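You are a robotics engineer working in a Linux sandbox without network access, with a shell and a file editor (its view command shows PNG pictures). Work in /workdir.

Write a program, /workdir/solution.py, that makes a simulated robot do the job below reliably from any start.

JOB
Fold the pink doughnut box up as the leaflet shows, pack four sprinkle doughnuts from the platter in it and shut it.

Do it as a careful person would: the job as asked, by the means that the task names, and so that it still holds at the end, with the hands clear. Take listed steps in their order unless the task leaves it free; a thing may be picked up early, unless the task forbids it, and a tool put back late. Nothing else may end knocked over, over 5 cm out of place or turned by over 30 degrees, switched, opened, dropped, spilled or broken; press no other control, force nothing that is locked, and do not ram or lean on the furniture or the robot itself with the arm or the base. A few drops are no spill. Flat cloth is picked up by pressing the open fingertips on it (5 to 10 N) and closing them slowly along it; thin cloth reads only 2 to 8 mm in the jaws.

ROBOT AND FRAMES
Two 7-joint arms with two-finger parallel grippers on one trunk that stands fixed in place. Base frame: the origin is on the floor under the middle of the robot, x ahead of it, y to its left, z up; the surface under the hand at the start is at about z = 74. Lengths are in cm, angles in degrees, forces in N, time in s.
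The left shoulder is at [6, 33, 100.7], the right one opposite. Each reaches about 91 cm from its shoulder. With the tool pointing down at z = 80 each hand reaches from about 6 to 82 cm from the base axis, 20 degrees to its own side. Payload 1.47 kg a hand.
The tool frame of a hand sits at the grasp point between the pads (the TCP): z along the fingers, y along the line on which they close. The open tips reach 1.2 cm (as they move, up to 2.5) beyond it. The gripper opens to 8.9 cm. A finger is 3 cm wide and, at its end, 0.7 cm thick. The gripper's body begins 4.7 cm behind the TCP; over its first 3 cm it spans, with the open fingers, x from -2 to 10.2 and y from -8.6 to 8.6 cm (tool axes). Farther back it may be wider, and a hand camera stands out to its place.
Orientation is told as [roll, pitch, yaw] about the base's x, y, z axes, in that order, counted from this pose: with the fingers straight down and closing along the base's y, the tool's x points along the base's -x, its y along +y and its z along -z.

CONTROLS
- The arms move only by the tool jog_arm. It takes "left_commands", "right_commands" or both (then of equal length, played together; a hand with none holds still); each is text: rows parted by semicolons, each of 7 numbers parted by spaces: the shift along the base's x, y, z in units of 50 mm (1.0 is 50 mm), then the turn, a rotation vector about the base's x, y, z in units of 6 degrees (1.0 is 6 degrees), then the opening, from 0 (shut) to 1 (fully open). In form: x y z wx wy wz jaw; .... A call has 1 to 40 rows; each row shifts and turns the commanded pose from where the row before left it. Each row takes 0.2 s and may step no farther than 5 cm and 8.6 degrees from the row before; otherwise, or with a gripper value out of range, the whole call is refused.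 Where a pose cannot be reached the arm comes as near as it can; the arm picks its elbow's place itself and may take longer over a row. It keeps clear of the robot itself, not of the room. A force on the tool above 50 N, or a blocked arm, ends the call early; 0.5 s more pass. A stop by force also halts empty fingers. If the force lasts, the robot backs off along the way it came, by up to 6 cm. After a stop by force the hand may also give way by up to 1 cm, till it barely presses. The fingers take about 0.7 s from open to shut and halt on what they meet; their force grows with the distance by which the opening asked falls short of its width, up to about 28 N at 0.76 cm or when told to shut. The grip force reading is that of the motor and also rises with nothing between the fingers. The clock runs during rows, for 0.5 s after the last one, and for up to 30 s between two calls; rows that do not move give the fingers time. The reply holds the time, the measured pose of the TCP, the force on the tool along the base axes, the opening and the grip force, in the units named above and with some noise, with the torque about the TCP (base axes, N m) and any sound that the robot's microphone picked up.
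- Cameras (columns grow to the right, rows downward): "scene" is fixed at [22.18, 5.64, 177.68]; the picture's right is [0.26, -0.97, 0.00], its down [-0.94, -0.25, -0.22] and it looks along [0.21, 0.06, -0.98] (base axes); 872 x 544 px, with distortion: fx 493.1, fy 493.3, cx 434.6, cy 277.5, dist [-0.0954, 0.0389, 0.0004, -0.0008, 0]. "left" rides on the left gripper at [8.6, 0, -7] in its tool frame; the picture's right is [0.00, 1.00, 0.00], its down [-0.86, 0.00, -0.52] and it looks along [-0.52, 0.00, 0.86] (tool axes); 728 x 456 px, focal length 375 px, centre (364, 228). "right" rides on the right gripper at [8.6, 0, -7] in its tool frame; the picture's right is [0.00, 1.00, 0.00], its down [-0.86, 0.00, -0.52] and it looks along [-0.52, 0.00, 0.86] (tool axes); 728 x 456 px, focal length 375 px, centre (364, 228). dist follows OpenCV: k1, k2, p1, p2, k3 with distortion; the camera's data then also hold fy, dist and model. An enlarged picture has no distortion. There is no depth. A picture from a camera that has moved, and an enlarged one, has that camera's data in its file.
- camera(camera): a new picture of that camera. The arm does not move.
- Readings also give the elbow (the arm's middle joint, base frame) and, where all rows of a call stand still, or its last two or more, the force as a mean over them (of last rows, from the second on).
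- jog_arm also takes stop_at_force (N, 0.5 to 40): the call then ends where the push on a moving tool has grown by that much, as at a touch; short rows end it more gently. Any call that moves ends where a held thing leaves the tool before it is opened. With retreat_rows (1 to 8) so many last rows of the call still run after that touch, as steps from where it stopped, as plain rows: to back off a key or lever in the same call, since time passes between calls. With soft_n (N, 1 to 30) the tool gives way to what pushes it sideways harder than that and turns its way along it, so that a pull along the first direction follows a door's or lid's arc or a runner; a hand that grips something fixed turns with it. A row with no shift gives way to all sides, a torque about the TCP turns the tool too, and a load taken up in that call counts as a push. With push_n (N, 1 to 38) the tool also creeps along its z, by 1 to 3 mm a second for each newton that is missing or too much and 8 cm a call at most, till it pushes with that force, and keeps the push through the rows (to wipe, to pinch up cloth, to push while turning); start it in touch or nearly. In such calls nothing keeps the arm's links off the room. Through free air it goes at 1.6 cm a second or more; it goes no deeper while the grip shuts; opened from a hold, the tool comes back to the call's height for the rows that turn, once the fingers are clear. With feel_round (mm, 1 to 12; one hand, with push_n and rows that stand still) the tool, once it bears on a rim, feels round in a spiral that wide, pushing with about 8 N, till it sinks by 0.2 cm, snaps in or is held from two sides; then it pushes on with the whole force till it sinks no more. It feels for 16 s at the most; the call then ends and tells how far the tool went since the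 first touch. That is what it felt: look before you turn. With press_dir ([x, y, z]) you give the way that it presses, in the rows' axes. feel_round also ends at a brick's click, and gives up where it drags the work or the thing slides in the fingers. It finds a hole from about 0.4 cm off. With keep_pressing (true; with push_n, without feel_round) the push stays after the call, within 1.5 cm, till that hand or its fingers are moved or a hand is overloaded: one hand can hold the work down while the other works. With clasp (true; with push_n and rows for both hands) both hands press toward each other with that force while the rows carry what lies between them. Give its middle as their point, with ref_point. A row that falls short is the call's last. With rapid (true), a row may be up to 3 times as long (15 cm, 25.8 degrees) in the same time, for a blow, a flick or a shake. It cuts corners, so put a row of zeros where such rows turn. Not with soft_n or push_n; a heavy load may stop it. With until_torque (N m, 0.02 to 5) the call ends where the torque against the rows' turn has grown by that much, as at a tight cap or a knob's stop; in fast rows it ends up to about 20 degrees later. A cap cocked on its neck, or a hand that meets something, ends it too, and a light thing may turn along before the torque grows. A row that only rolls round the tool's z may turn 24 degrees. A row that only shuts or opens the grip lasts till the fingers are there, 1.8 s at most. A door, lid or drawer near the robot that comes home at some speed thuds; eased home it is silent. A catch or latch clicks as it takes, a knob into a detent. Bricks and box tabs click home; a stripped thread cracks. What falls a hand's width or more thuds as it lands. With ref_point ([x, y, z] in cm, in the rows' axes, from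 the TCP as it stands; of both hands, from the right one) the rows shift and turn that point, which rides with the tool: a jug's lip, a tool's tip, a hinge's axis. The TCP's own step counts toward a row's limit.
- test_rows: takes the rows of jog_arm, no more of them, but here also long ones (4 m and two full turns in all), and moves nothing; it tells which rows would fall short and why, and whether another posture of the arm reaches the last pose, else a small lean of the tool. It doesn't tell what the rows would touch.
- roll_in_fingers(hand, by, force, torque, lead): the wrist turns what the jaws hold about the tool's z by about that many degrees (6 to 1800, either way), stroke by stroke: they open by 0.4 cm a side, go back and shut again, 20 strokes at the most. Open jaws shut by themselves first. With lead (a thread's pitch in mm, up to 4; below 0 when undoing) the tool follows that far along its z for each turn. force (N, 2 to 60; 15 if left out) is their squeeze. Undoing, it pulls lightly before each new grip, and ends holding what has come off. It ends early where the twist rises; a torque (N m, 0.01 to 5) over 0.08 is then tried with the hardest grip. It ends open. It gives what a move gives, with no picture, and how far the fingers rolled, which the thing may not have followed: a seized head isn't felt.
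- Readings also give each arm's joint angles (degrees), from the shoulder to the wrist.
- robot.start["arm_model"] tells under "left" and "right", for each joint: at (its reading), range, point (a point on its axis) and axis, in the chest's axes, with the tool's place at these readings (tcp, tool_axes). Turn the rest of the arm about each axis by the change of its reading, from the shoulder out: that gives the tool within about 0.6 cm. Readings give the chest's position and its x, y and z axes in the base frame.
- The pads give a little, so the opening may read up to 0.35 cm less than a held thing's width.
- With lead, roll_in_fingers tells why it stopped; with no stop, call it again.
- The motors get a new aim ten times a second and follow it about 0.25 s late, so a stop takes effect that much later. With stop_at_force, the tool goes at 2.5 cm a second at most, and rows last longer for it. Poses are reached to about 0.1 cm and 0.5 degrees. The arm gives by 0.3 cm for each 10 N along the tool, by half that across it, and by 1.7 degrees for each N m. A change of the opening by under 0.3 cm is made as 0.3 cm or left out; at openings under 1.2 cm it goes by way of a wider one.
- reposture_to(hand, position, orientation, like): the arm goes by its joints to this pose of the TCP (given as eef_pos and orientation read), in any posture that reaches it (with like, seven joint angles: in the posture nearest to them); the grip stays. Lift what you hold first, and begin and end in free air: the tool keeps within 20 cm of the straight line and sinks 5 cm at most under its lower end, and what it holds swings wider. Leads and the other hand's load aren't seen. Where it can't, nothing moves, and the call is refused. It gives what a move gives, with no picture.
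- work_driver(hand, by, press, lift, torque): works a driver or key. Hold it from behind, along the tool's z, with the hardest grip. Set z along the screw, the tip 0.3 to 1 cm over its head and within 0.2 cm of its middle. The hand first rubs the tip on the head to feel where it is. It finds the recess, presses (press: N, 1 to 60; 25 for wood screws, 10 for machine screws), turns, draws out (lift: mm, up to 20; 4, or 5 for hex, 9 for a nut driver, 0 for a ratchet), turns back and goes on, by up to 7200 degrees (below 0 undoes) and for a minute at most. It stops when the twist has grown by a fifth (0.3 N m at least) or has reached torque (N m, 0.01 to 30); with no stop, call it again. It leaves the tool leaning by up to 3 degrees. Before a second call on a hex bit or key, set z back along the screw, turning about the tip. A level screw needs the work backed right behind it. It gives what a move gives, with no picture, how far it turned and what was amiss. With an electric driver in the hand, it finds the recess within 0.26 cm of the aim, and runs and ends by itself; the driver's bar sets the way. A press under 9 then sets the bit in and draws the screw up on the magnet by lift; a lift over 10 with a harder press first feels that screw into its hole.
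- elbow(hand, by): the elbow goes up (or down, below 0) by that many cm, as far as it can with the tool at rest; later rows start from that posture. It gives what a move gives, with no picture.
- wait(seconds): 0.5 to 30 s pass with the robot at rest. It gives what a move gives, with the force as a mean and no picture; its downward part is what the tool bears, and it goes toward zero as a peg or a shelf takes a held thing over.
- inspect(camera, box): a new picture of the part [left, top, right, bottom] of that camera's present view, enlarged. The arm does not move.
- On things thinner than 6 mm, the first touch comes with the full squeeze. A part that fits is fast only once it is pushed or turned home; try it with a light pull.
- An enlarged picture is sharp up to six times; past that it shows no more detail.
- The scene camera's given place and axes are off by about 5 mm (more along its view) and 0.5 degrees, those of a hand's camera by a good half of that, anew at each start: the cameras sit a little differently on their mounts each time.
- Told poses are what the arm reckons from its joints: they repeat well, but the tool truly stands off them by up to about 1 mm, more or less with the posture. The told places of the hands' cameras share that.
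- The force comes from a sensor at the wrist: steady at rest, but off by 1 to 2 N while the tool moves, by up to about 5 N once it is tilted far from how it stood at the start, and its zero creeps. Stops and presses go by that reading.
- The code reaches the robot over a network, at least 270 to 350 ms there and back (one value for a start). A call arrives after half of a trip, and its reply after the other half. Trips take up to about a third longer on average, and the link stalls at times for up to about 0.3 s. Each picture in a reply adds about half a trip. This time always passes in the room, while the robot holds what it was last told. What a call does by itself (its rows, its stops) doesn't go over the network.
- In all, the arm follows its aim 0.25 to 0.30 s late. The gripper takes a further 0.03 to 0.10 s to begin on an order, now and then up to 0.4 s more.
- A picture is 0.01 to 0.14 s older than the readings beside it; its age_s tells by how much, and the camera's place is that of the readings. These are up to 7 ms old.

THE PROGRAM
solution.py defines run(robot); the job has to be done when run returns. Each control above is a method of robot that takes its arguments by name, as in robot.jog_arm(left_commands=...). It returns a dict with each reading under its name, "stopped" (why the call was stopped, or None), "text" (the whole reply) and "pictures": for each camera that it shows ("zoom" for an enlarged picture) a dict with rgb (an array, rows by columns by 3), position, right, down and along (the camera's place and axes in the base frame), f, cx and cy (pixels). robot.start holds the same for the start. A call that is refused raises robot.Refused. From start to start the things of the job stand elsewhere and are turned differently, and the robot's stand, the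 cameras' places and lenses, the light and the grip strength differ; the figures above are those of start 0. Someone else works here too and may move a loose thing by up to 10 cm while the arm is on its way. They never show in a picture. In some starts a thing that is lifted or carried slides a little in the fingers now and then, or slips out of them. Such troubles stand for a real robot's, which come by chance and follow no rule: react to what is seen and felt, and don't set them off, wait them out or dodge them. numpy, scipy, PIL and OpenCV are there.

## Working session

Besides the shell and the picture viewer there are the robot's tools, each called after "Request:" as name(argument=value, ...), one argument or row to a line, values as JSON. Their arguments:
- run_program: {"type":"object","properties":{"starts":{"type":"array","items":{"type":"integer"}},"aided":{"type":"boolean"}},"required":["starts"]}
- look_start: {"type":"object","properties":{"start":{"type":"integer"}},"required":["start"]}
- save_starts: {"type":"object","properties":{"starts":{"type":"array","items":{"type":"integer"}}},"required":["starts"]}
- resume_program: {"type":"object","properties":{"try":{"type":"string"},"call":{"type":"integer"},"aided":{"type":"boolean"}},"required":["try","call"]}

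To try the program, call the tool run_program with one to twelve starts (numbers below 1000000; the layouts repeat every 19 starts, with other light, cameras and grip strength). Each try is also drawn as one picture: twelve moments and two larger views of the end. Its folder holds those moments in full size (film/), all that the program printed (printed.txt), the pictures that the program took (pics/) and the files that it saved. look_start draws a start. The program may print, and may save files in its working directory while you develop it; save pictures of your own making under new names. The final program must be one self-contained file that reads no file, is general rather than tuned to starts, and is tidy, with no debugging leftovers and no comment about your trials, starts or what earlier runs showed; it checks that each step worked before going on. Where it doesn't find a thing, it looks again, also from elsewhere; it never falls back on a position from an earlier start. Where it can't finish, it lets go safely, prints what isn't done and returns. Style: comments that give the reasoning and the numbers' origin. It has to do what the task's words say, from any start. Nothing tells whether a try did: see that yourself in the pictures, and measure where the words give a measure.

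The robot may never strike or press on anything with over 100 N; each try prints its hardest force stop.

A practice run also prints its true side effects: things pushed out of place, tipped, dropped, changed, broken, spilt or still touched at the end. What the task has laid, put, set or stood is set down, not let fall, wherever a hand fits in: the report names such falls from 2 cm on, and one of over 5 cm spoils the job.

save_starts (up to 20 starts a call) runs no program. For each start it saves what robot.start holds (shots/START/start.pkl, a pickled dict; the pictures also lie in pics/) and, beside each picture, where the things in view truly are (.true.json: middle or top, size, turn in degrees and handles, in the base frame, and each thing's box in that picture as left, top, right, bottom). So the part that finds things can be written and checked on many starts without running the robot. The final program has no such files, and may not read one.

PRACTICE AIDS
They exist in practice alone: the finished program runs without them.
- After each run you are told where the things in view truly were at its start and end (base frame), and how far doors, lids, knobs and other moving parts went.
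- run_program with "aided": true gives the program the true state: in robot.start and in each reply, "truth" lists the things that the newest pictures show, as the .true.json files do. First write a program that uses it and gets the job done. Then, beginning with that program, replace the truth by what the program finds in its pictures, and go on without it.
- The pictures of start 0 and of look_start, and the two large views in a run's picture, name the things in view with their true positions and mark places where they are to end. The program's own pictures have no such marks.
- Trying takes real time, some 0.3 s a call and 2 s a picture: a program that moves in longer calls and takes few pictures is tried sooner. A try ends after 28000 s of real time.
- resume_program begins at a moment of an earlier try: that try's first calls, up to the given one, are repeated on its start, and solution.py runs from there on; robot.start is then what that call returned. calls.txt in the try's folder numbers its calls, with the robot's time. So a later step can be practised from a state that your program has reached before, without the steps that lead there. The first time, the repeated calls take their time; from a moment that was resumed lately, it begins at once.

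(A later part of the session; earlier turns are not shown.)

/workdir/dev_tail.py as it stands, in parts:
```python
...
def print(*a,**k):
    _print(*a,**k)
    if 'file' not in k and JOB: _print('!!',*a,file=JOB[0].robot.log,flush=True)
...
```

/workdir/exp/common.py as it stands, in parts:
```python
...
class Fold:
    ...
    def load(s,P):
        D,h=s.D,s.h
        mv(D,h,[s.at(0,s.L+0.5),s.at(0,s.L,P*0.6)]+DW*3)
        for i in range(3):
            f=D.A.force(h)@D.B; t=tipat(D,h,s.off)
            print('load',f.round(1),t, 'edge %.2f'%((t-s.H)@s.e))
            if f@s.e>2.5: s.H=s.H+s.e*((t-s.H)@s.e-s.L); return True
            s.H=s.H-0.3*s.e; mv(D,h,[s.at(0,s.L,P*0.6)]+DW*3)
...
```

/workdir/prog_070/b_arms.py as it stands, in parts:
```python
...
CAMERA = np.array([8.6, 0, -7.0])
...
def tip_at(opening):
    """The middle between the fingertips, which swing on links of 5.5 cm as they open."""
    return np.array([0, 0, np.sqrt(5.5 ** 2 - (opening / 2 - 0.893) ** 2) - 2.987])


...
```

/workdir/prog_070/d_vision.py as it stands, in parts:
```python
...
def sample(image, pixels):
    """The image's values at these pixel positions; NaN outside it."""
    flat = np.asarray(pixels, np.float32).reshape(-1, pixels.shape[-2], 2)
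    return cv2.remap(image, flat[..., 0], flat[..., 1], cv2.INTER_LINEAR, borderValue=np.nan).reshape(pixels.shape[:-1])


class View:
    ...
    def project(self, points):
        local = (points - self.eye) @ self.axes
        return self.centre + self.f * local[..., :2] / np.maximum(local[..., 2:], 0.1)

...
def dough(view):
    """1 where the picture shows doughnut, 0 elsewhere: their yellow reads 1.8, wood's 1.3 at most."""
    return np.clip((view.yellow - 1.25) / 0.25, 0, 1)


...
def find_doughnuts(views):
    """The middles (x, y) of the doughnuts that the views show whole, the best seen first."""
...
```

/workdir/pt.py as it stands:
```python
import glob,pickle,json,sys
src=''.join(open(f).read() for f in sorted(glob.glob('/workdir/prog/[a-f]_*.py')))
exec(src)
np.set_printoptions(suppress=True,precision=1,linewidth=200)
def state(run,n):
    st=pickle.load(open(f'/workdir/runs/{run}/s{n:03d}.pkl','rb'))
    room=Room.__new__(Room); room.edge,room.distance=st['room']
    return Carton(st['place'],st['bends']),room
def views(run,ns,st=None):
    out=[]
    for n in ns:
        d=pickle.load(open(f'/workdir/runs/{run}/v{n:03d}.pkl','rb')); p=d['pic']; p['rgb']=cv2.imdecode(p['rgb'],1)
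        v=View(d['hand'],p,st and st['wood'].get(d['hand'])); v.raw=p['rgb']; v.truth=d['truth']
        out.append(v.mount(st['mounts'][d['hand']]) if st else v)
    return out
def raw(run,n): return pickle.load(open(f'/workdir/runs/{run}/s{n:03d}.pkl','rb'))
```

Request:
resume_program(
  try="070_start22",
  call=317,
  aided=true,
)

```text
start 22: the program ran to its end; ended at 832 s after 16 calls; force stops 0; side effects: takeaway doughnut is still touched; picture: runs/073_start22/film.png
truly, at the start (base frame, cm): pink doughnut box middle [44.5, 15.9, 74.1], turned 9.0 degrees; sprinkle doughnut middle [40.2, -16.9, 75.7], turned -81.0 degrees; pink doughnut box inside top [44.5, 16.1, 74.3], turned 9.0 degrees; sprinkle doughnut middle [50.7, -20.0, 75.7], turned -11.0 degrees; sprinkle doughnut middle [43.9, -23.6, 75.7], turned 59.0 degrees; sprinkle doughnut middle [47.1, -13.1, 75.7], turned -151.0 degrees; platter middle [45.5, -18.4, 74.9], turned -151.0 degrees; pink doughnut box front wall middle [46.2, 5.3, 74.1], turned to -0.0 degrees (shut 90.0, open 0.0); pink doughnut box wall top middle [46.7, 2.5, 74.1], turned to -0.0 degrees (shut 90.0, open 0.0); pink doughnut box left side middle [34.5, 14.3, 74.1], turned to -0.0 degrees (shut 90.0, open 0.0); pink doughnut box inner wall middle [47.1, -0.3, 74.1], turned to 0.0 degrees (shut 90.0, open 0.0); pink doughnut box left front ear middle [36.1, 3.7, 74.1], turned to -0.0 degrees (shut 90.0, open 0.0); pink doughnut box right side middle [54.6, 17.5, 74.1], turned to -0.0 degrees (shut 90.0, open 0.0); pink doughnut box right front ear middle [56.3, 6.9, 74.1], turned to -0.0 degrees (shut 90.0, open 0.0); pink doughnut box back wall middle [42.9, 26.5, 74.1], turned to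 -0.0 degrees (shut 90.0, open 0.0); pink doughnut box left back ear middle [32.8, 24.9, 74.1], turned to 0.0 degrees (shut 90.0, open 0.0)
truly, at the end (base frame, cm): pink doughnut box middle [44.5, 15.0, 74.1], turned 1.0 degrees; sprinkle doughnut middle [47.9, 18.5, 75.5]; pink doughnut box inside top [44.5, 15.1, 74.3], turned 1.0 degrees; sprinkle doughnut middle [41.2, 18.3, 75.5]; sprinkle doughnut middle [43.9, -23.6, 75.7], turned 59.0 degrees; sprinkle doughnut middle [50.8, -20.0, 75.8]; platter middle [45.5, -18.4, 74.9], turned -151.0 degrees; pink doughnut box lid flap middle [44.2, 39.3, 88.1], turned to 66.2 degrees (shut 90.0, open 0.0); pink doughnut box left lid wing middle [37.2, 32.6, 83.3], turned to 92.3 degrees (shut 90.0, open 0.0); pink doughnut box lid middle [44.3, 33.5, 81.5], turned to 1.5 degrees (shut 90.0, open 0.0); pink doughnut box right lid wing middle [51.4, 32.7, 83.3], turned to 91.9 degrees (shut 90.0, open 0.0); pink doughnut box back wall middle [44.4, 25.2, 75.6], turned to 34.4 degrees (shut 90.0, open 0.0); pink doughnut box front wall middle [44.6, 6.8, 76.7], turned to 89.4 degrees (shut 90.0, open 0.0); pink doughnut box wall top middle [44.6, 7.1, 79.2], turned to 90.7 degrees (shut 90.0, open 0.0); pink doughnut box left back ear middle [39.6, 22.8, 76.7], turned to 87.4 degrees (shut 90.0, open 0.0); pink doughnut box right back ear middle [49.2, 23.0, 76.7], turned to 87.1 degrees (shut 90.0, open 0.0)
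truly, parts that move: pink doughnut box front wall turns from 90 (shut) to 0 (open) degrees: -0 at the start, -0 to 89.4 on the way, 89.4 at the end; pink doughnut box wall top turns from 90 (shut) to 0 (open) degrees: -0 at the start, -0 to 90.7 on the way, 90.7 at the end; pink doughnut box left side turns from 90 (shut) to 0 (open) degrees: -0 at the start, -0 to 90 on the way, 90 at the end; pink doughnut box inner wall turns from 90 (shut) to 0 (open) degrees: 0 at the start, 0 to 88.5 on the way, 88.5 at the end; pink doughnut box left front ear turns from 90 (shut) to 0 (open) degrees: -0 at the start, -0 to -0 on the way, -0 at the end; pink doughnut box right side turns from 90 (shut) to 0 (open) degrees: -0 at the start, -0 to 90 on the way, 90 at the end; pink doughnut box right front ear turns from 90 (shut) to 0 (open) degrees: -0 at the start, -0 to -0 on the way, -0 at the end; pink doughnut box back wall turns from 90 (shut) to 0 (open) degrees: -0 at the start, -0 to 34.4 on the way, 34.4 at the end
down 323 5.8 0.1 [0.3, -0.5, 1.3] [[50.7, -20.0, 75.7]]
5.45 325 5.51 0.1 [0.3, -0.5, 1.3] [[50.7, -20.0, 75.7]]
5.1 327 5.11 0.1 [-0.1, -0.4, 1.2] [[50.9, -20.0, 75.9]]
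4.75 329 4.64 0.2 [0.3, -0.5, 1.3] [[50.9, -20.0, 75.8]]
4.4 331 4.36 0.9 [0.2, -0.5, 1.3] [[50.9, -20.0, 75.9]]
4.05 333 3.92 1.5 [0.3, -0.5, 1.4] [[50.8, -20.0, 75.8]]
calls 333 real 41 {'NS': 90, 'FS': 90, 'NFE': 0, 'FFE': 0, 'NBE': 87, 'FBE': 87, 'NW': 92, 'FWi': 92, 'TU': 66, 'FW': 89, 'WT': 91, 'IW': 88, 'BW': 34, 'LID': 2}
```

```bash
cd /workdir && cat > /tmp/p2.py <<'E'
import pickle,numpy as np,collections
rows=pickle.load(open('/tmp/rows.pkl','rb')); by=collections.defaultdict(list)
for x in rows: by[x[1]].append((x[2],*x[4]))
for k,v in by.items(): print(k,' '.join('%d:%+.2f'%(a,y) for a,x,y in v))
e=np.array([x[4] for x in rows]); print(e.mean(0),e.std(0),(abs(e[:,1])>0.15).mean())
E
python3 /tmp/p2.py
```

```text
055_start3 15:+0.21 15:+0.16 15:+0.05 15:+0.04
057_start12 15:+0.07 15:+0.01 15:-0.07 15:-0.06
057_start4 15:+0.07 15:+0.03 15:+0.02 15:+0.04
057_start8 15:+0.06 15:+0.10 15:+0.08 15:+0.09
058_start0 15:+0.12 15:+0.09 15:+0.03 15:+0.06
058_start11 15:+0.08 15:+0.01 15:+0.06 15:+0.12
058_start13 15:+0.14 15:-0.03 15:+0.00 15:-0.03
058_start15 15:+0.02 15:+0.01 15:-0.01 15:-0.04
058_start21 15:+0.08 15:+0.06 15:-0.02 15:+0.05
061_start13 15:-0.02 15:+0.13 15:-0.03 15:+0.02
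061_start22 15:-0.01 15:-0.10 15:-0.17 15:-0.46
061_start24 15:+0.02 15:+0.10 15:+0.01 15:+0.02
061_start26 15:+0.09 15:-0.01 15:+0.11 15:+0.01
061_start28 15:+0.14 15:+0.18 15:+0.04 15:+0.01
061_start33 15:+0.15 15:+0.06 15:-0.02 15:-0.02
061_start36 15:+0.16 15:+0.02 15:+0.12 15:+0.07
061_start37 15:-0.10 15:-0.04 15:-0.08 15:-0.19
069_start22 75:-0.05
070_start22 15:-0.01 15:-0.12 15:-0.18 -30:-0.18
070_start28 15:+0.12 15:+0.15 15:+0.03 15:+0.00
070_start38 15:+0.08 15:+0.05 15:-0.02 15:+0.00
070_start40 15:+0.14 15:+0.12 15:+0.05 15:+0.13
070_start42 15:+0.06 15:-0.01 15:+0.01 15:+0.03
070_start46 15:+0.03 15:+0.02 15:+0.02 15:+0.02
070_start49 15:+0.08 15:-0.03 15:+0.04 15:+0.06
070_start50 15:+0.14 15:+0.10 15:-0.03 15:-0.03
070_start51 15:-0.10 15:+0.05 15:-0.10 15:-0.01
070_start6 15:+0.11 15:+0.05 15:+0.03 15:+0.05
[-0.33211009  0.02577982] [0.10549206 0.09050616] 0.08256880733944955
```

```bash
cd /workdir && cat > /tmp/p3.py <<'E'
exec(open('/workdir/pt.py').read())
def toolof(v):
    A=v.told[1]@np.array([[0,1,0],[-.857,0,-.515],[-.515,0,.857]]); return A,v.told[0]-A@CAMERA
def resid(v,w):
    A,tcp=toolof(v); out=[]
    for back in np.linspace(0.3,1.5,7):
        c=tcp+A@(tip_at(w)+(1.5,0,-back)); ys=np.arange(0.02,1.2,0.01)-0.6+w/2
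        e=[]
        for s in (-1,1):
            b=sample(v.brightness,v.project(c+s*ys[:,None]*A[:,1])); 
            e.append(b)
        out.append(e)
    return np.array(out)
def mid(v,w):
    # symmetric axis of the dark mask round the fingertips
    A,tcp=toolof(v); ys=np.arange(-5,5.001,0.02)
    pts=tcp+(tip_at(w)+np.array([[(0,y,-b) for y in ys] for b in np.linspace(0,2.5,20)]))@A.T
    dark=np.isnan(sample(v.pink,v.project(pts))).astype(float)
    sc=[np.abs(np.roll(dark,-k,1)-np.roll(dark,-k,1)[:,::-1])[:,30:-30].mean() for k in range(-25,26)]
    return (np.argmin(sc)-25)*0.02,min(sc)
for r in sorted(glob.glob('runs/058*')+glob.glob('runs/061*')+glob.glob('runs/070*')):
    st=pickle.load(open(sorted(glob.glob(r+'/s*.pkl'))[-1],'rb')); o=[]
    for f in sorted(glob.glob(r+'/v[2345]*.pkl')):
        d=pickle.load(open(f,'rb'))
        if d['hand']=='right' and 'pick' in d['who']:
            v=views(r[5:],[d['n']],st)[0]
            if toolof(v)[1][2]>82: o.append('%+.2f(%.3f)'%mid(v,5.8))
    if o: print(r[5:],*o)
E
python3 /tmp/p3.py
```

```text
058_start0 -0.02(0.137) +0.02(0.003) +0.02(0.012) +0.02(0.004)
058_start1 +0.02(0.059) +0.02(0.041) +0.00(0.025) +0.02(0.004)
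058_start10 -0.06(0.004) -0.06(0.004) -0.08(0.004) -0.06(0.004)
058_start11 -0.04(0.146) -0.02(0.078) -0.04(0.006) -0.02(0.006)
058_start13 -0.18(0.085) -0.10(0.082) -0.10(0.004) -0.10(0.003)
058_start15 -0.04(0.220) -0.04(0.003) -0.04(0.004) -0.04(0.003)
058_start21 +0.02(0.045) +0.02(0.030) +0.02(0.002) +0.02(0.003)
061_start13 -0.10(0.067) -0.20(0.090) -0.10(0.003) -0.10(0.004)
061_start22 +0.04(0.102) +0.04(0.032) +0.02(0.009) +0.06(0.017) -0.50(0.071)
061_start24 -0.08(0.009) -0.06(0.005) -0.06(0.003) -0.06(0.003)
061_start26 +0.00(0.005) -0.02(0.011) -0.02(0.003) -0.02(0.004)
061_start28 +0.00(0.092) +0.00(0.004) +0.00(0.005) +0.00(0.002)
061_start33 +0.12(0.056) +0.02(0.079) +0.00(0.004) +0.00(0.003)
061_start35 +0.04(0.014) +0.04(0.004) +0.06(0.005) +0.06(0.003)
061_start36 +0.02(0.055) +0.02(0.004) +0.02(0.005) +0.02(0.003)
061_start37 -0.06(0.054) -0.06(0.051) -0.06(0.003) -0.06(0.003)
070_start22 +0.04(0.014) +0.00(0.031) +0.00(0.010) +0.30(0.046)
070_start28 -0.02(0.026) -0.02(0.011) -0.02(0.002) -0.02(0.002)
070_start38 +0.00(0.180) +0.00(0.004) +0.02(0.040) +0.02(0.005)
070_start40 +0.06(0.086) +0.06(0.045) +0.06(0.003) +0.06(0.005)
070_start42 +0.02(0.011) +0.00(0.015) +0.04(0.028) +0.14(0.032)
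070_start46 -0.04(0.108) -0.08(0.174) -0.04(0.006) -0.04(0.005)
070_start48 +0.02(0.051) +0.02(0.007) +0.02(0.004) +0.02(0.005)
070_start49 +0.00(0.138) +0.02(0.091) +0.02(0.003) +0.02(0.005)
070_start50 -0.04(0.103) -0.04(0.096) -0.02(0.005) -0.04(0.004)
070_start51 +0.06(0.004) +0.06(0.006) +0.08(0.003) +0.08(0.003)
070_start6 -0.02(0.049) -0.04(0.043) -0.04(0.003) -0.04(0.004)
```

```bash
cd /workdir && cat > /tmp/p4.py <<'E'
exec(open('/workdir/pt.py').read())
T=[]
for r,n,k in (('070_start22',321,(50.7,-20.0)),('070_start22',302,(40.2,-16.9)),('070_start28',None,None),('070_start51',None,None)):
    st=pickle.load(open(sorted(glob.glob('runs/'+r+'/s*.pkl'))[-1],'rb'))
    if n is None: n=[d['n'] for d in (pickle.load(open(f,'rb')) for f in sorted(glob.glob('runs/'+r+'/v[23]*.pkl'))) if 'pick' in d['who']][0]
    v=views(r,[n],st)[0]; im=v.raw[150:330,265:445].copy(); m=np.nan_to_num(dough(v))[150:330,265:445]; y=np.nan_to_num(v.yellow)[150:330,265:445]
    T.append(np.vstack([im,np.dstack([m*255]*3),np.dstack([(y*80+40).clip(0,255)]*3)]).astype(np.uint8))
cv2.imwrite('/tmp/m.png',cv2.resize(np.hstack(T),None,fx=1.5,fy=1.5)[...,::-1])
E
python3 /tmp/p4.py
```

```text
(no output)
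```

View /tmp/m.png

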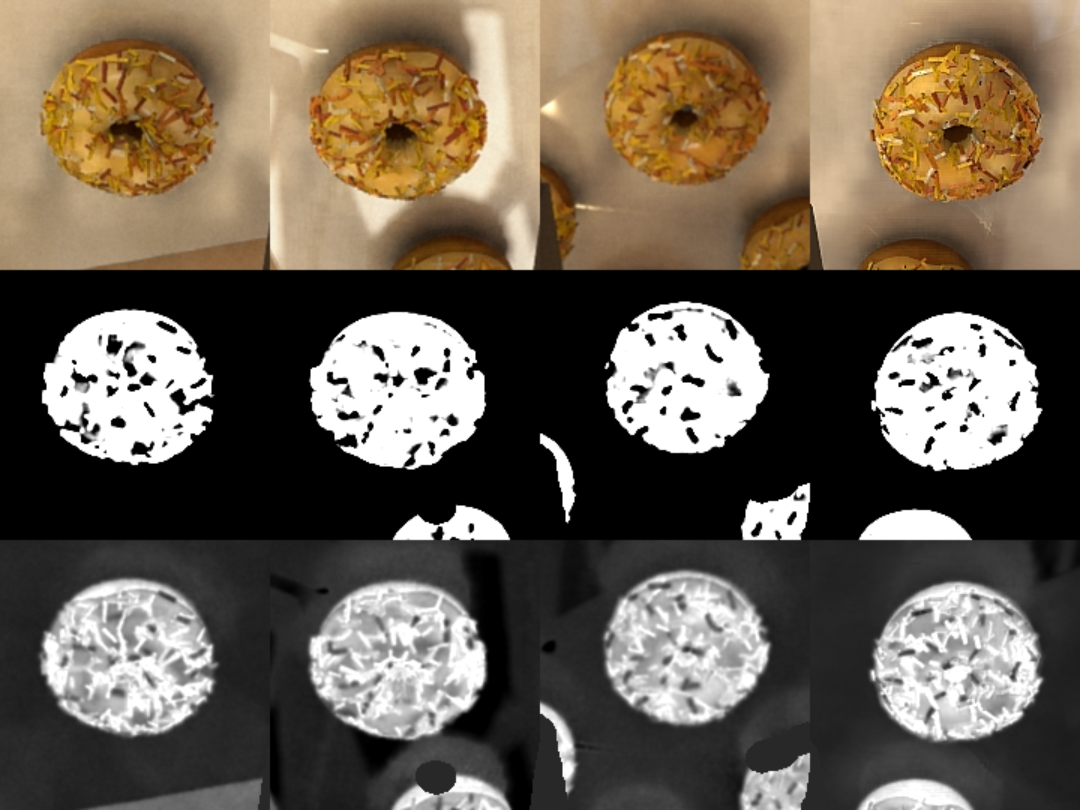

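```bash
cd /workdir && cat > /tmp/p5.py <<'E'
exec(open('/workdir/pt.py').read())
np.set_printoptions(precision=2)
def toolof(v):
    A=v.told[1]@np.array([[0,1,0],[-.857,0,-.515],[-.515,0,.857]]); return A,v.told[0]-A@CAMERA
T=[]
for r,s,ns in (('067_start22',('066_start22',318),(322,325,327)),('072_start22',('070_start22',317),(319,323,325,327)),('073_start22',('070_start22',317),(319,323,325)),('069_start22',('066_start22',318),(316,320))):
    st=raw(*s)
    for n,v in zip(ns,views(r,ns,st)):
        A,tcp=toolof(v); tip=tcp+A@tip_at(5.8); f=find_doughnuts([v]); s_=min(f,key=lambda s:np.linalg.norm(s-tip[:2]))
        print(r,n,'tip',tip,'found',s_,'rel',(s_-tip[:2])@A[:2,:2],'true rel',((50.7,-20.0)-tip[:2])@A[:2,:2])
        if r[:3] in('072','073') and n>320:
            im=v.raw.copy()
            for y in (-2.4,0,2.4):
                p=v.project(np.array([np.r_[tip[:2],75.75]+y*A[:,1]+x*A[:,0] for x in (-2.4,2.4)])).round().astype(int); cv2.line(im,tuple(map(int,p[0])),tuple(map(int,p[1])),(0,255,255),1)
            T.append(im[215:420,230:470])
cv2.imwrite('/tmp/m.png',cv2.resize(np.hstack(T[:4]),None,fx=1.5,fy=1.5)[...,::-1])
E
python3 /tmp/p5.py
```

```text
067_start22 322 tip [ 50.47 -19.7   81.18] found [ 50.61 -20.26] rel [-0.57 -0.01] true rel [-0.35  0.14]
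067_start22 325 tip [ 50.48 -20.14  77.59] found [ 50.61 -20.26] rel [-0.16  0.1 ] true rel [0.07 0.25]
067_start22 327 tip [ 50.47 -20.21  75.28] found [ 50.52 -20.12] rel [0.07 0.08] true rel [0.15 0.28]
072_start22 319 tip [ 50.45 -19.79  81.26] found [ 50.57 -20.24] rel [-0.47  0.01] true rel [-0.27  0.19]
072_start22 323 tip [ 50.39 -20.2   75.24] found [ 50.48 -20.11] rel [0.06 0.11] true rel [0.11 0.35]
072_start22 325 tip [ 50.43 -20.2   75.36] found [ 50.51 -20.13] rel [0.05 0.09] true rel [0.12 0.32]
072_start22 327 tip [ 50.43 -20.2   75.36] found [ 50.53 -20.11] rel [0.05 0.12] true rel [0.12 0.32]
073_start22 319 tip [ 50.45 -19.79  81.26] found [ 50.57 -20.24] rel [-0.47  0.01] true rel [-0.27  0.19]
073_start22 323 tip [ 50.74 -20.16  75.29] found [ 50.51 -20.09] rel [ 0.12 -0.2 ] true rel [0.16 0.  ]
073_start22 325 tip [ 50.78 -20.16  75.3 ] found [ 50.56 -20.09] rel [ 0.12 -0.2 ] true rel [ 0.17 -0.03]
069_start22 316 tip [ 50.4  -19.72  81.17] found [ 50.86 -20.1 ] rel [-0.54 -0.25] true rel [-0.36 -0.2 ]
069_start22 320 tip [ 50.71 -20.    75.33] found [ 50.72 -20.06] rel [-0.02 -0.06] true rel [ 0.01 -0.  ]
```

View /tmp/m.png

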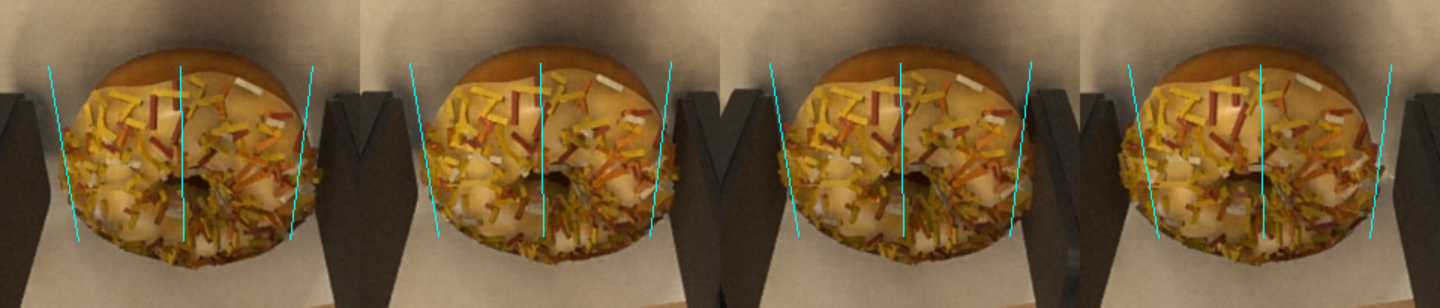

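```bash
cd /workdir && ls && wc -l prog/*.py && cat mk2.sh mk3.sh && cat prog/a_head.py prog/b_arms.py
```

```text
dev_tail.py
dev_util.py
ed.py
exp
lg
m.png
mk.sh
mk2.sh
mk3.sh
o1.txt
o2.txt
pics
probe.py
prog
prog_061
prog_070
pt.py
runs
shots
solution.py
src
start0
t_a.py
t_ground.py
t_look.py
t_slide.py
t_sure.py
t_surv.py
tm.py
v
vt.py
vt1.py
vt2.py
   47 prog/a_head.py
  202 prog/b_arms.py
  124 prog/c_model.py
  306 prog/d_vision.py
  123 prog/e_plan.py
  734 prog/f_job.py
 1536 total
#!/bin/bash
# mk2.sh            -> final solution.py
# mk2.sh dev        -> with logging
# mk2.sh RUN CALL step step.. -> resume from a look/survey state
cd /workdir
cat prog/[a-f]_*.py > solution.py
[ -z "$1" ] && exit
if [ "$1" = dev ]; then echo -e "\nCALL0=0;RESUME=None" >> solution.py
else r=$1; c=$2; shift 2; python3 - "$r" "$c" "$@" >> solution.py <<'P'
import sys; r,c,*st=sys.argv[1:]
print("\nCALL0=%d;RESUME='/workdir/runs/%s/s%03d.pkl';STEPS=%r"%(int(c),r,int(c),st))
P
fi
cat dev_tail.py >> solution.py
#!/bin/bash
# mk3.sh RUN:CALL:step+step ...  -> one build for several resumes (picked by the clock)
cd /workdir; cat prog/[a-f]_*.py > solution.py
python3 - "$@" >> solution.py <<'P'
import sys
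T=[]
for a in sys.argv[1:]:
    r,c,st=a.split(':',2); t=float([l for l in open(f'runs/{r}/calls.txt') if l.split()[0]==c][0].split()[1])
    T.append((t,int(c),'/workdir/runs/%s/s%03d.pkl'%(r,int(c)),st.split('+')))
print('\nCALL0=0;RESUME=None;TABLE_R=%r'%T)
P
cat dev_tail.py >> solution.py; grep TABLE_R= solution.py
"""Fold the pink doughnut box, pack four doughnuts into it and shut it.

The blank lies on the table and is first slid to a place that both arms reach.  One hand then
holds it down while the other bends each flap with its shut fingers, in the leaflet's order.
Card springs back, so flaps are bent far beyond where they are to stay.  Between the steps both
hand cameras look straight down, and a jointed model of the box is fitted to the edges of its pink
faces: that gives the box's place and every flap's angle, and so tells whether a step worked.

Lengths are in cm, angles in degrees, forces in N.  The box's own frame has its origin on the table
under the middle of its floor, v toward the lid, u to the right of v (away from the robot), z up.
"""
from collections import namedtuple
from contextlib import suppress

import cv2
import numpy as np
from scipy.spatial.transform import Rotation

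TABLE = 74.0
UP = np.array([0.0, 0.0, 1.0])
HANDS = ("left", "right")


class Snag(Exception):
    """Something did not go as planned; the step is begun again from a fresh look."""


class Slip(Snag):
    """The robot felt something leave its fingers."""


class Short(Snag):
    """A hand fell short of a row, which ends the call for both hands."""


def rot(axis, degrees):
    axis = np.eye(3)["xyz".index(axis)] if isinstance(axis, str) else np.asarray(axis, float)
    return Rotation.from_rotvec(axis / np.linalg.norm(axis) * degrees, degrees=True).as_matrix()


def cos_sin(degrees):
    return np.cos(np.radians(degrees)), np.sin(np.radians(degrees))


def ramp(value, start, end):
    """0 up to start, 1 from end on, and straight in between."""
    return float(np.clip((value - start) / (end - start), 0, 1))


# ----------------------------------------------------------------------------------- the arms

DOWN = np.diag([-1.0, 1.0, -1.0])      # the tool's axes at orientation [0, 0, 0]
FULL_OPENING = 8.88
TIP = np.array([0, 0, 2.44])           # the end of the shut fingers, in the tool's frame
PAD = 0.62                             # a pad's thickness; it is 3 cm wide
CAMERA = np.array([8.6, 0, -7.0])
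CAMERA_TILT = 31                       # the angle between the camera's view and the fingers
# Corners of the shut pads and of the bars behind them, counted from the tip.
FINGERS = np.array([(a * x, b * y, z) for a in (-1, 1) for b in (-1, 1)
                    for x, y, z in ((1.5, PAD, -0.24), (1.5, PAD, -3.44), (0.8, 1.27, -0.94), (0.8, 1.27, -3.44))])
SHOULDER = {"left": np.array([6, 33, 100.7]), "right": np.array([6, -33, 100.7])}
# Each hand's yaw is counted in one full turn from here, which keeps its last joint off its ends.
YAW_FROM = {"left": -35.0, "right": -305.0}
# How the arm yields to a push, fitted to its readings: N cm per radian in each joint, and on top
# of that cm per N in all directions.
JOINT_STIFFNESS = np.array([9, 12, 10, 8, 5, 8, 3]) * 1e4
TOOL_GIVE = 0.023

# One point of a hand's way.  What is None stays as it is; step is the most cm per 0.2 s row.
Aim = namedtuple("Aim", "position axes opening step", defaults=(None, None, None, None))
PAUSE = [Aim()]


def tool(yaw, lean_u=0, lean_v=0):
    """Fingers down, turned by yaw (0: camera toward the robot), the wrist leaning toward +u, +v."""
    return rot("x", -lean_v) @ rot("y", lean_u) @ rot("z", yaw) @ DOWN


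def tip_at(opening):
    """The middle between the fingertips, which swing on links of 5.5 cm as they open."""
    return np.array([0, 0, np.sqrt(5.5 ** 2 - (opening / 2 - 0.893) ** 2) - 2.987])


def lowest_corner(axes):
    """The point of the shut tip that meets a level surface first."""
    return TIP - np.array([1.35, PAD, 0]) * np.clip(axes[2] / 0.05, -1, 1)


def overreach(hand, tips, axes):
    """By how many cm the wrist would be too far from its shoulder, or too near, for these tips.

    The wrist lies 27 cm behind the tip and 7.6 cm off the tool's axis.  The arm is straight with
    it 65 cm from the shoulder and fully folded at 16; some cm are kept from both."""
    wrist = tips - 27 * axes[:, 2] - SHOULDER[hand]
    along = wrist @ axes[:, 2]
    span = np.hypot(np.sqrt((wrist ** 2).sum(-1) - along ** 2) - 7.6, along)
    return np.maximum(0, np.maximum(span - 62, 21 - span))


def eased(hand, tips, axes, most):
    """The axes, leant toward or away from the shoulder as little as brings all tips within reach."""
    pivot = np.cross(UP, np.mean(tips, 0) - SHOULDER[hand])
    leant = [rot(pivot, lean) @ axes for lean in sorted(range(-most, most + 1, 2), key=abs)]
    return min(leant, key=lambda option: overreach(hand, tips, option).max())


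def split_turn(hand, axes):
    """The tool's lean (a level rotation vector) and its yaw; ways are straight in these three."""
    pivot = np.cross(axes[:, 2], UP)
    lean = pivot / (np.linalg.norm(pivot) + 1e-12) * np.degrees(np.arccos(np.clip(-axes[2, 2], -1, 1)))
    level = Rotation.from_rotvec(-lean, degrees=True).as_matrix() @ axes @ DOWN
    yaw = np.degrees(np.arctan2(level[1, 0], level[0, 0]))
    return np.array([lean[0], lean[1], (yaw - YAW_FROM[hand]) % 360 + YAW_FROM[hand]])


def join_turn(turn):
    return Rotation.from_rotvec([turn[0], turn[1], 0], degrees=True).as_matrix() @ tool(turn[2])


class Arms:
    """Turns ways of absolute poses into the robot's relative rows, and keeps its readings."""

    def __init__(self, robot):
        self.robot, self.reply, self.clicks = robot, robot.start, 0
        self.opening = {hand: robot.start[hand + "_gripper_width"] for hand in HANDS}
        self.aim = {hand: self.pose(hand) for hand in HANDS}

    def pose(self, hand):
        turn = Rotation.from_euler("xyz", self.reply[hand + "_orientation"], degrees=True)
        return np.array(self.reply[hand + "_eef_pos"], float), turn.as_matrix() @ DOWN

    def point(self, hand, on_tool=TIP):
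        position, axes = self.pose(hand)
        return position + axes @ on_tool

    def force(self, hand):
        return np.array(self.reply[hand + "_contact_force"], float)

    def give(self, hand, on_tool):
        """How far the aim must lie beyond this point of the tool for each N that it is to exert."""
        model, start = self.robot.start["arm_model"][hand], self.robot.start
        R, t = np.transpose(start["chest axes"]), np.array(start["chest position"], float)
        point, slopes = self.point(hand, on_tool), []
        for at, now, pivot, axis in zip(model["at"], self.reply[hand + "_joint angles"], model["point"], model["axis"]):
            slopes.append(np.cross(R @ axis, point - (R @ pivot + t)))
            Q = rot(axis, now - at)
            R, t = R @ Q, t + R @ (pivot - Q @ pivot)
        slopes = np.transpose(slopes)
        return slopes / JOINT_STIFFNESS @ slopes.T + TOOL_GIVE * np.eye(3)

    def rows(self, hand, way, step):
        """The way in rows of (position, axes, opening), none turning by more than 8 degrees."""
        (position, axes), opening, rows = self.aim[hand], self.opening[hand], []
        for aim in way:
            goal = position if aim.position is None else np.asarray(aim.position, float)
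            first, last = (split_turn(hand, a) for a in (axes, axes if aim.axes is None else aim.axes))
            opening = opening if aim.opening is None else aim.opening
            turn = np.linalg.norm(last - first) + 0.3 * np.linalg.norm((last - first)[:2])
            count = int(max(np.linalg.norm(goal - position) / (aim.step or step), turn / 8) - 1e-6) + 1
            rows += [(position + (goal - position) * k, join_turn(first + (last - first) * k), opening)
                     for k in np.arange(1, count + 1) / count]
            position, axes = rows[-1][:2]
        return rows

    def move(self, ways, step=3.0, **options):
        """Lead the hands along their ways, together.  Returns whether the call stopped at a touch
        that was asked for; any other stop is a Snag."""
        rows = {hand: self.rows(hand, way, step) for hand, way in ways.items()}
        count = max(map(len, rows.values()))
        for first in range(0, count, 40):
            commands = {}
            for hand, own in rows.items():
                lines = []
                for position, axes, opening in (own + own[-1:] * count)[first:min(first + 40, count)]:
                    turn = Rotation.from_matrix(axes @ self.aim[hand][1].T).as_rotvec(degrees=True)
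                    numbers = (*(position - self.aim[hand][0]) / 5, *turn / 6, min(1, opening / FULL_OPENING))
                    lines.append(" ".join("%.5f" % n for n in numbers))
                    self.aim[hand], self.opening[hand] = (position, axes), opening
                commands[hand + "_commands"] = ";".join(lines)
            try:
                self.reply = self.robot.jog_arm(**commands, **options)
            except self.robot.Refused as refusal:
                self.settle(rows)
                raise Snag(str(refusal)) from None
            text, stopped = self.reply["text"], self.reply["stopped"]
            self.clicks += sum(line.count("click") for line in text.split("\n") if line.startswith("heard"))
            short = [line for line in text.split("\n") if "out of reach" in line]
            if stopped or short:
                self.settle(HANDS if stopped else rows)
            if stopped and "stop_at_force" in options and "changed" in str(stopped):
                return True
            if stopped:
                raise (Slip if "left the tool" in str(stopped) else Snag)(stopped)
            if short:
                raise Short(short[0])
        return False

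    def settle(self, hands):
        """After a stop the robot goes on from where the hands are, not from where they were sent."""
        for hand in hands:
            self.aim[hand] = self.pose(hand)

    def travel(self, ways):
        """A quick move high above the table, where a cm or two short does no harm."""
        try:
            self.move({hand: way + PAUSE * 2 for hand, way in ways.items()}, step=4)
        except Short:
            for hand, way in ways.items():
                with suppress(Short):
                    self.move({hand: way[-1:] + PAUSE * 2}, step=4)

    def touch(self, hand, goal, force):
        """Creep toward the goal till the tool meets something; returns whether it did."""
        return self.move({hand: [goal]}, step=0.2, stop_at_force=force)

    def lower(self, goals):
        """Go down where the way should be clear.  6 N is above what moving adds to the reading."""
        if self.move({hand: [goal] for hand, goal in goals.items()}, step=0.5, stop_at_force=6):
            raise Snag("something is in the way of the fingers")

    def rise(self, heights):
        """Lift the tips straight up to these heights above the table: gently, as they may be pressing,
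        and by turns if the hands are in each other's way."""
        def below(hand):
            return TABLE + heights[hand] - self.point(hand)[2]
        for hands in (HANDS, ["right"], ["left"], ["right"]):
            ways = {hand: [Aim(self.pose(hand)[0] + 0.2 * UP, step=0.6), Aim(self.pose(hand)[0] + below(hand) * UP)]
                    for hand in hands if hand in heights and below(hand) > 1.5}
            if ways:
                with suppress(Snag):
                    self.move(ways)
        if max(map(below, heights)) > 4:
            raise Snag("a hand does not come up")

    def keep_elbow_out(self):
        """A far turn of the left hand swings its elbow in, where the right arm has to reach across."""
        if self.reply["left_elbow"][1] < SHOULDER["left"][1] - 9:
            with suppress(self.robot.Refused):
                self.reply = self.robot.elbow(hand="left", by=15)

    def take_posture(self, hand, aim):
        """Go to the aim with the elbow up and the last joint in the middle of what the job needs."""
        orientation = Rotation.from_matrix(aim.axes @ DOWN).as_euler("xyz", degrees=True)
        try:
            self.reply = self.robot.reposture_to(hand=hand, position=aim.position.tolist(),
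                                                 orientation=orientation.tolist(), like=[0, -5, 0, 100, 0, 75, -90])
        except self.robot.Refused as refusal:
            raise Snag(str(refusal)) from None
        self.settle([hand])
```

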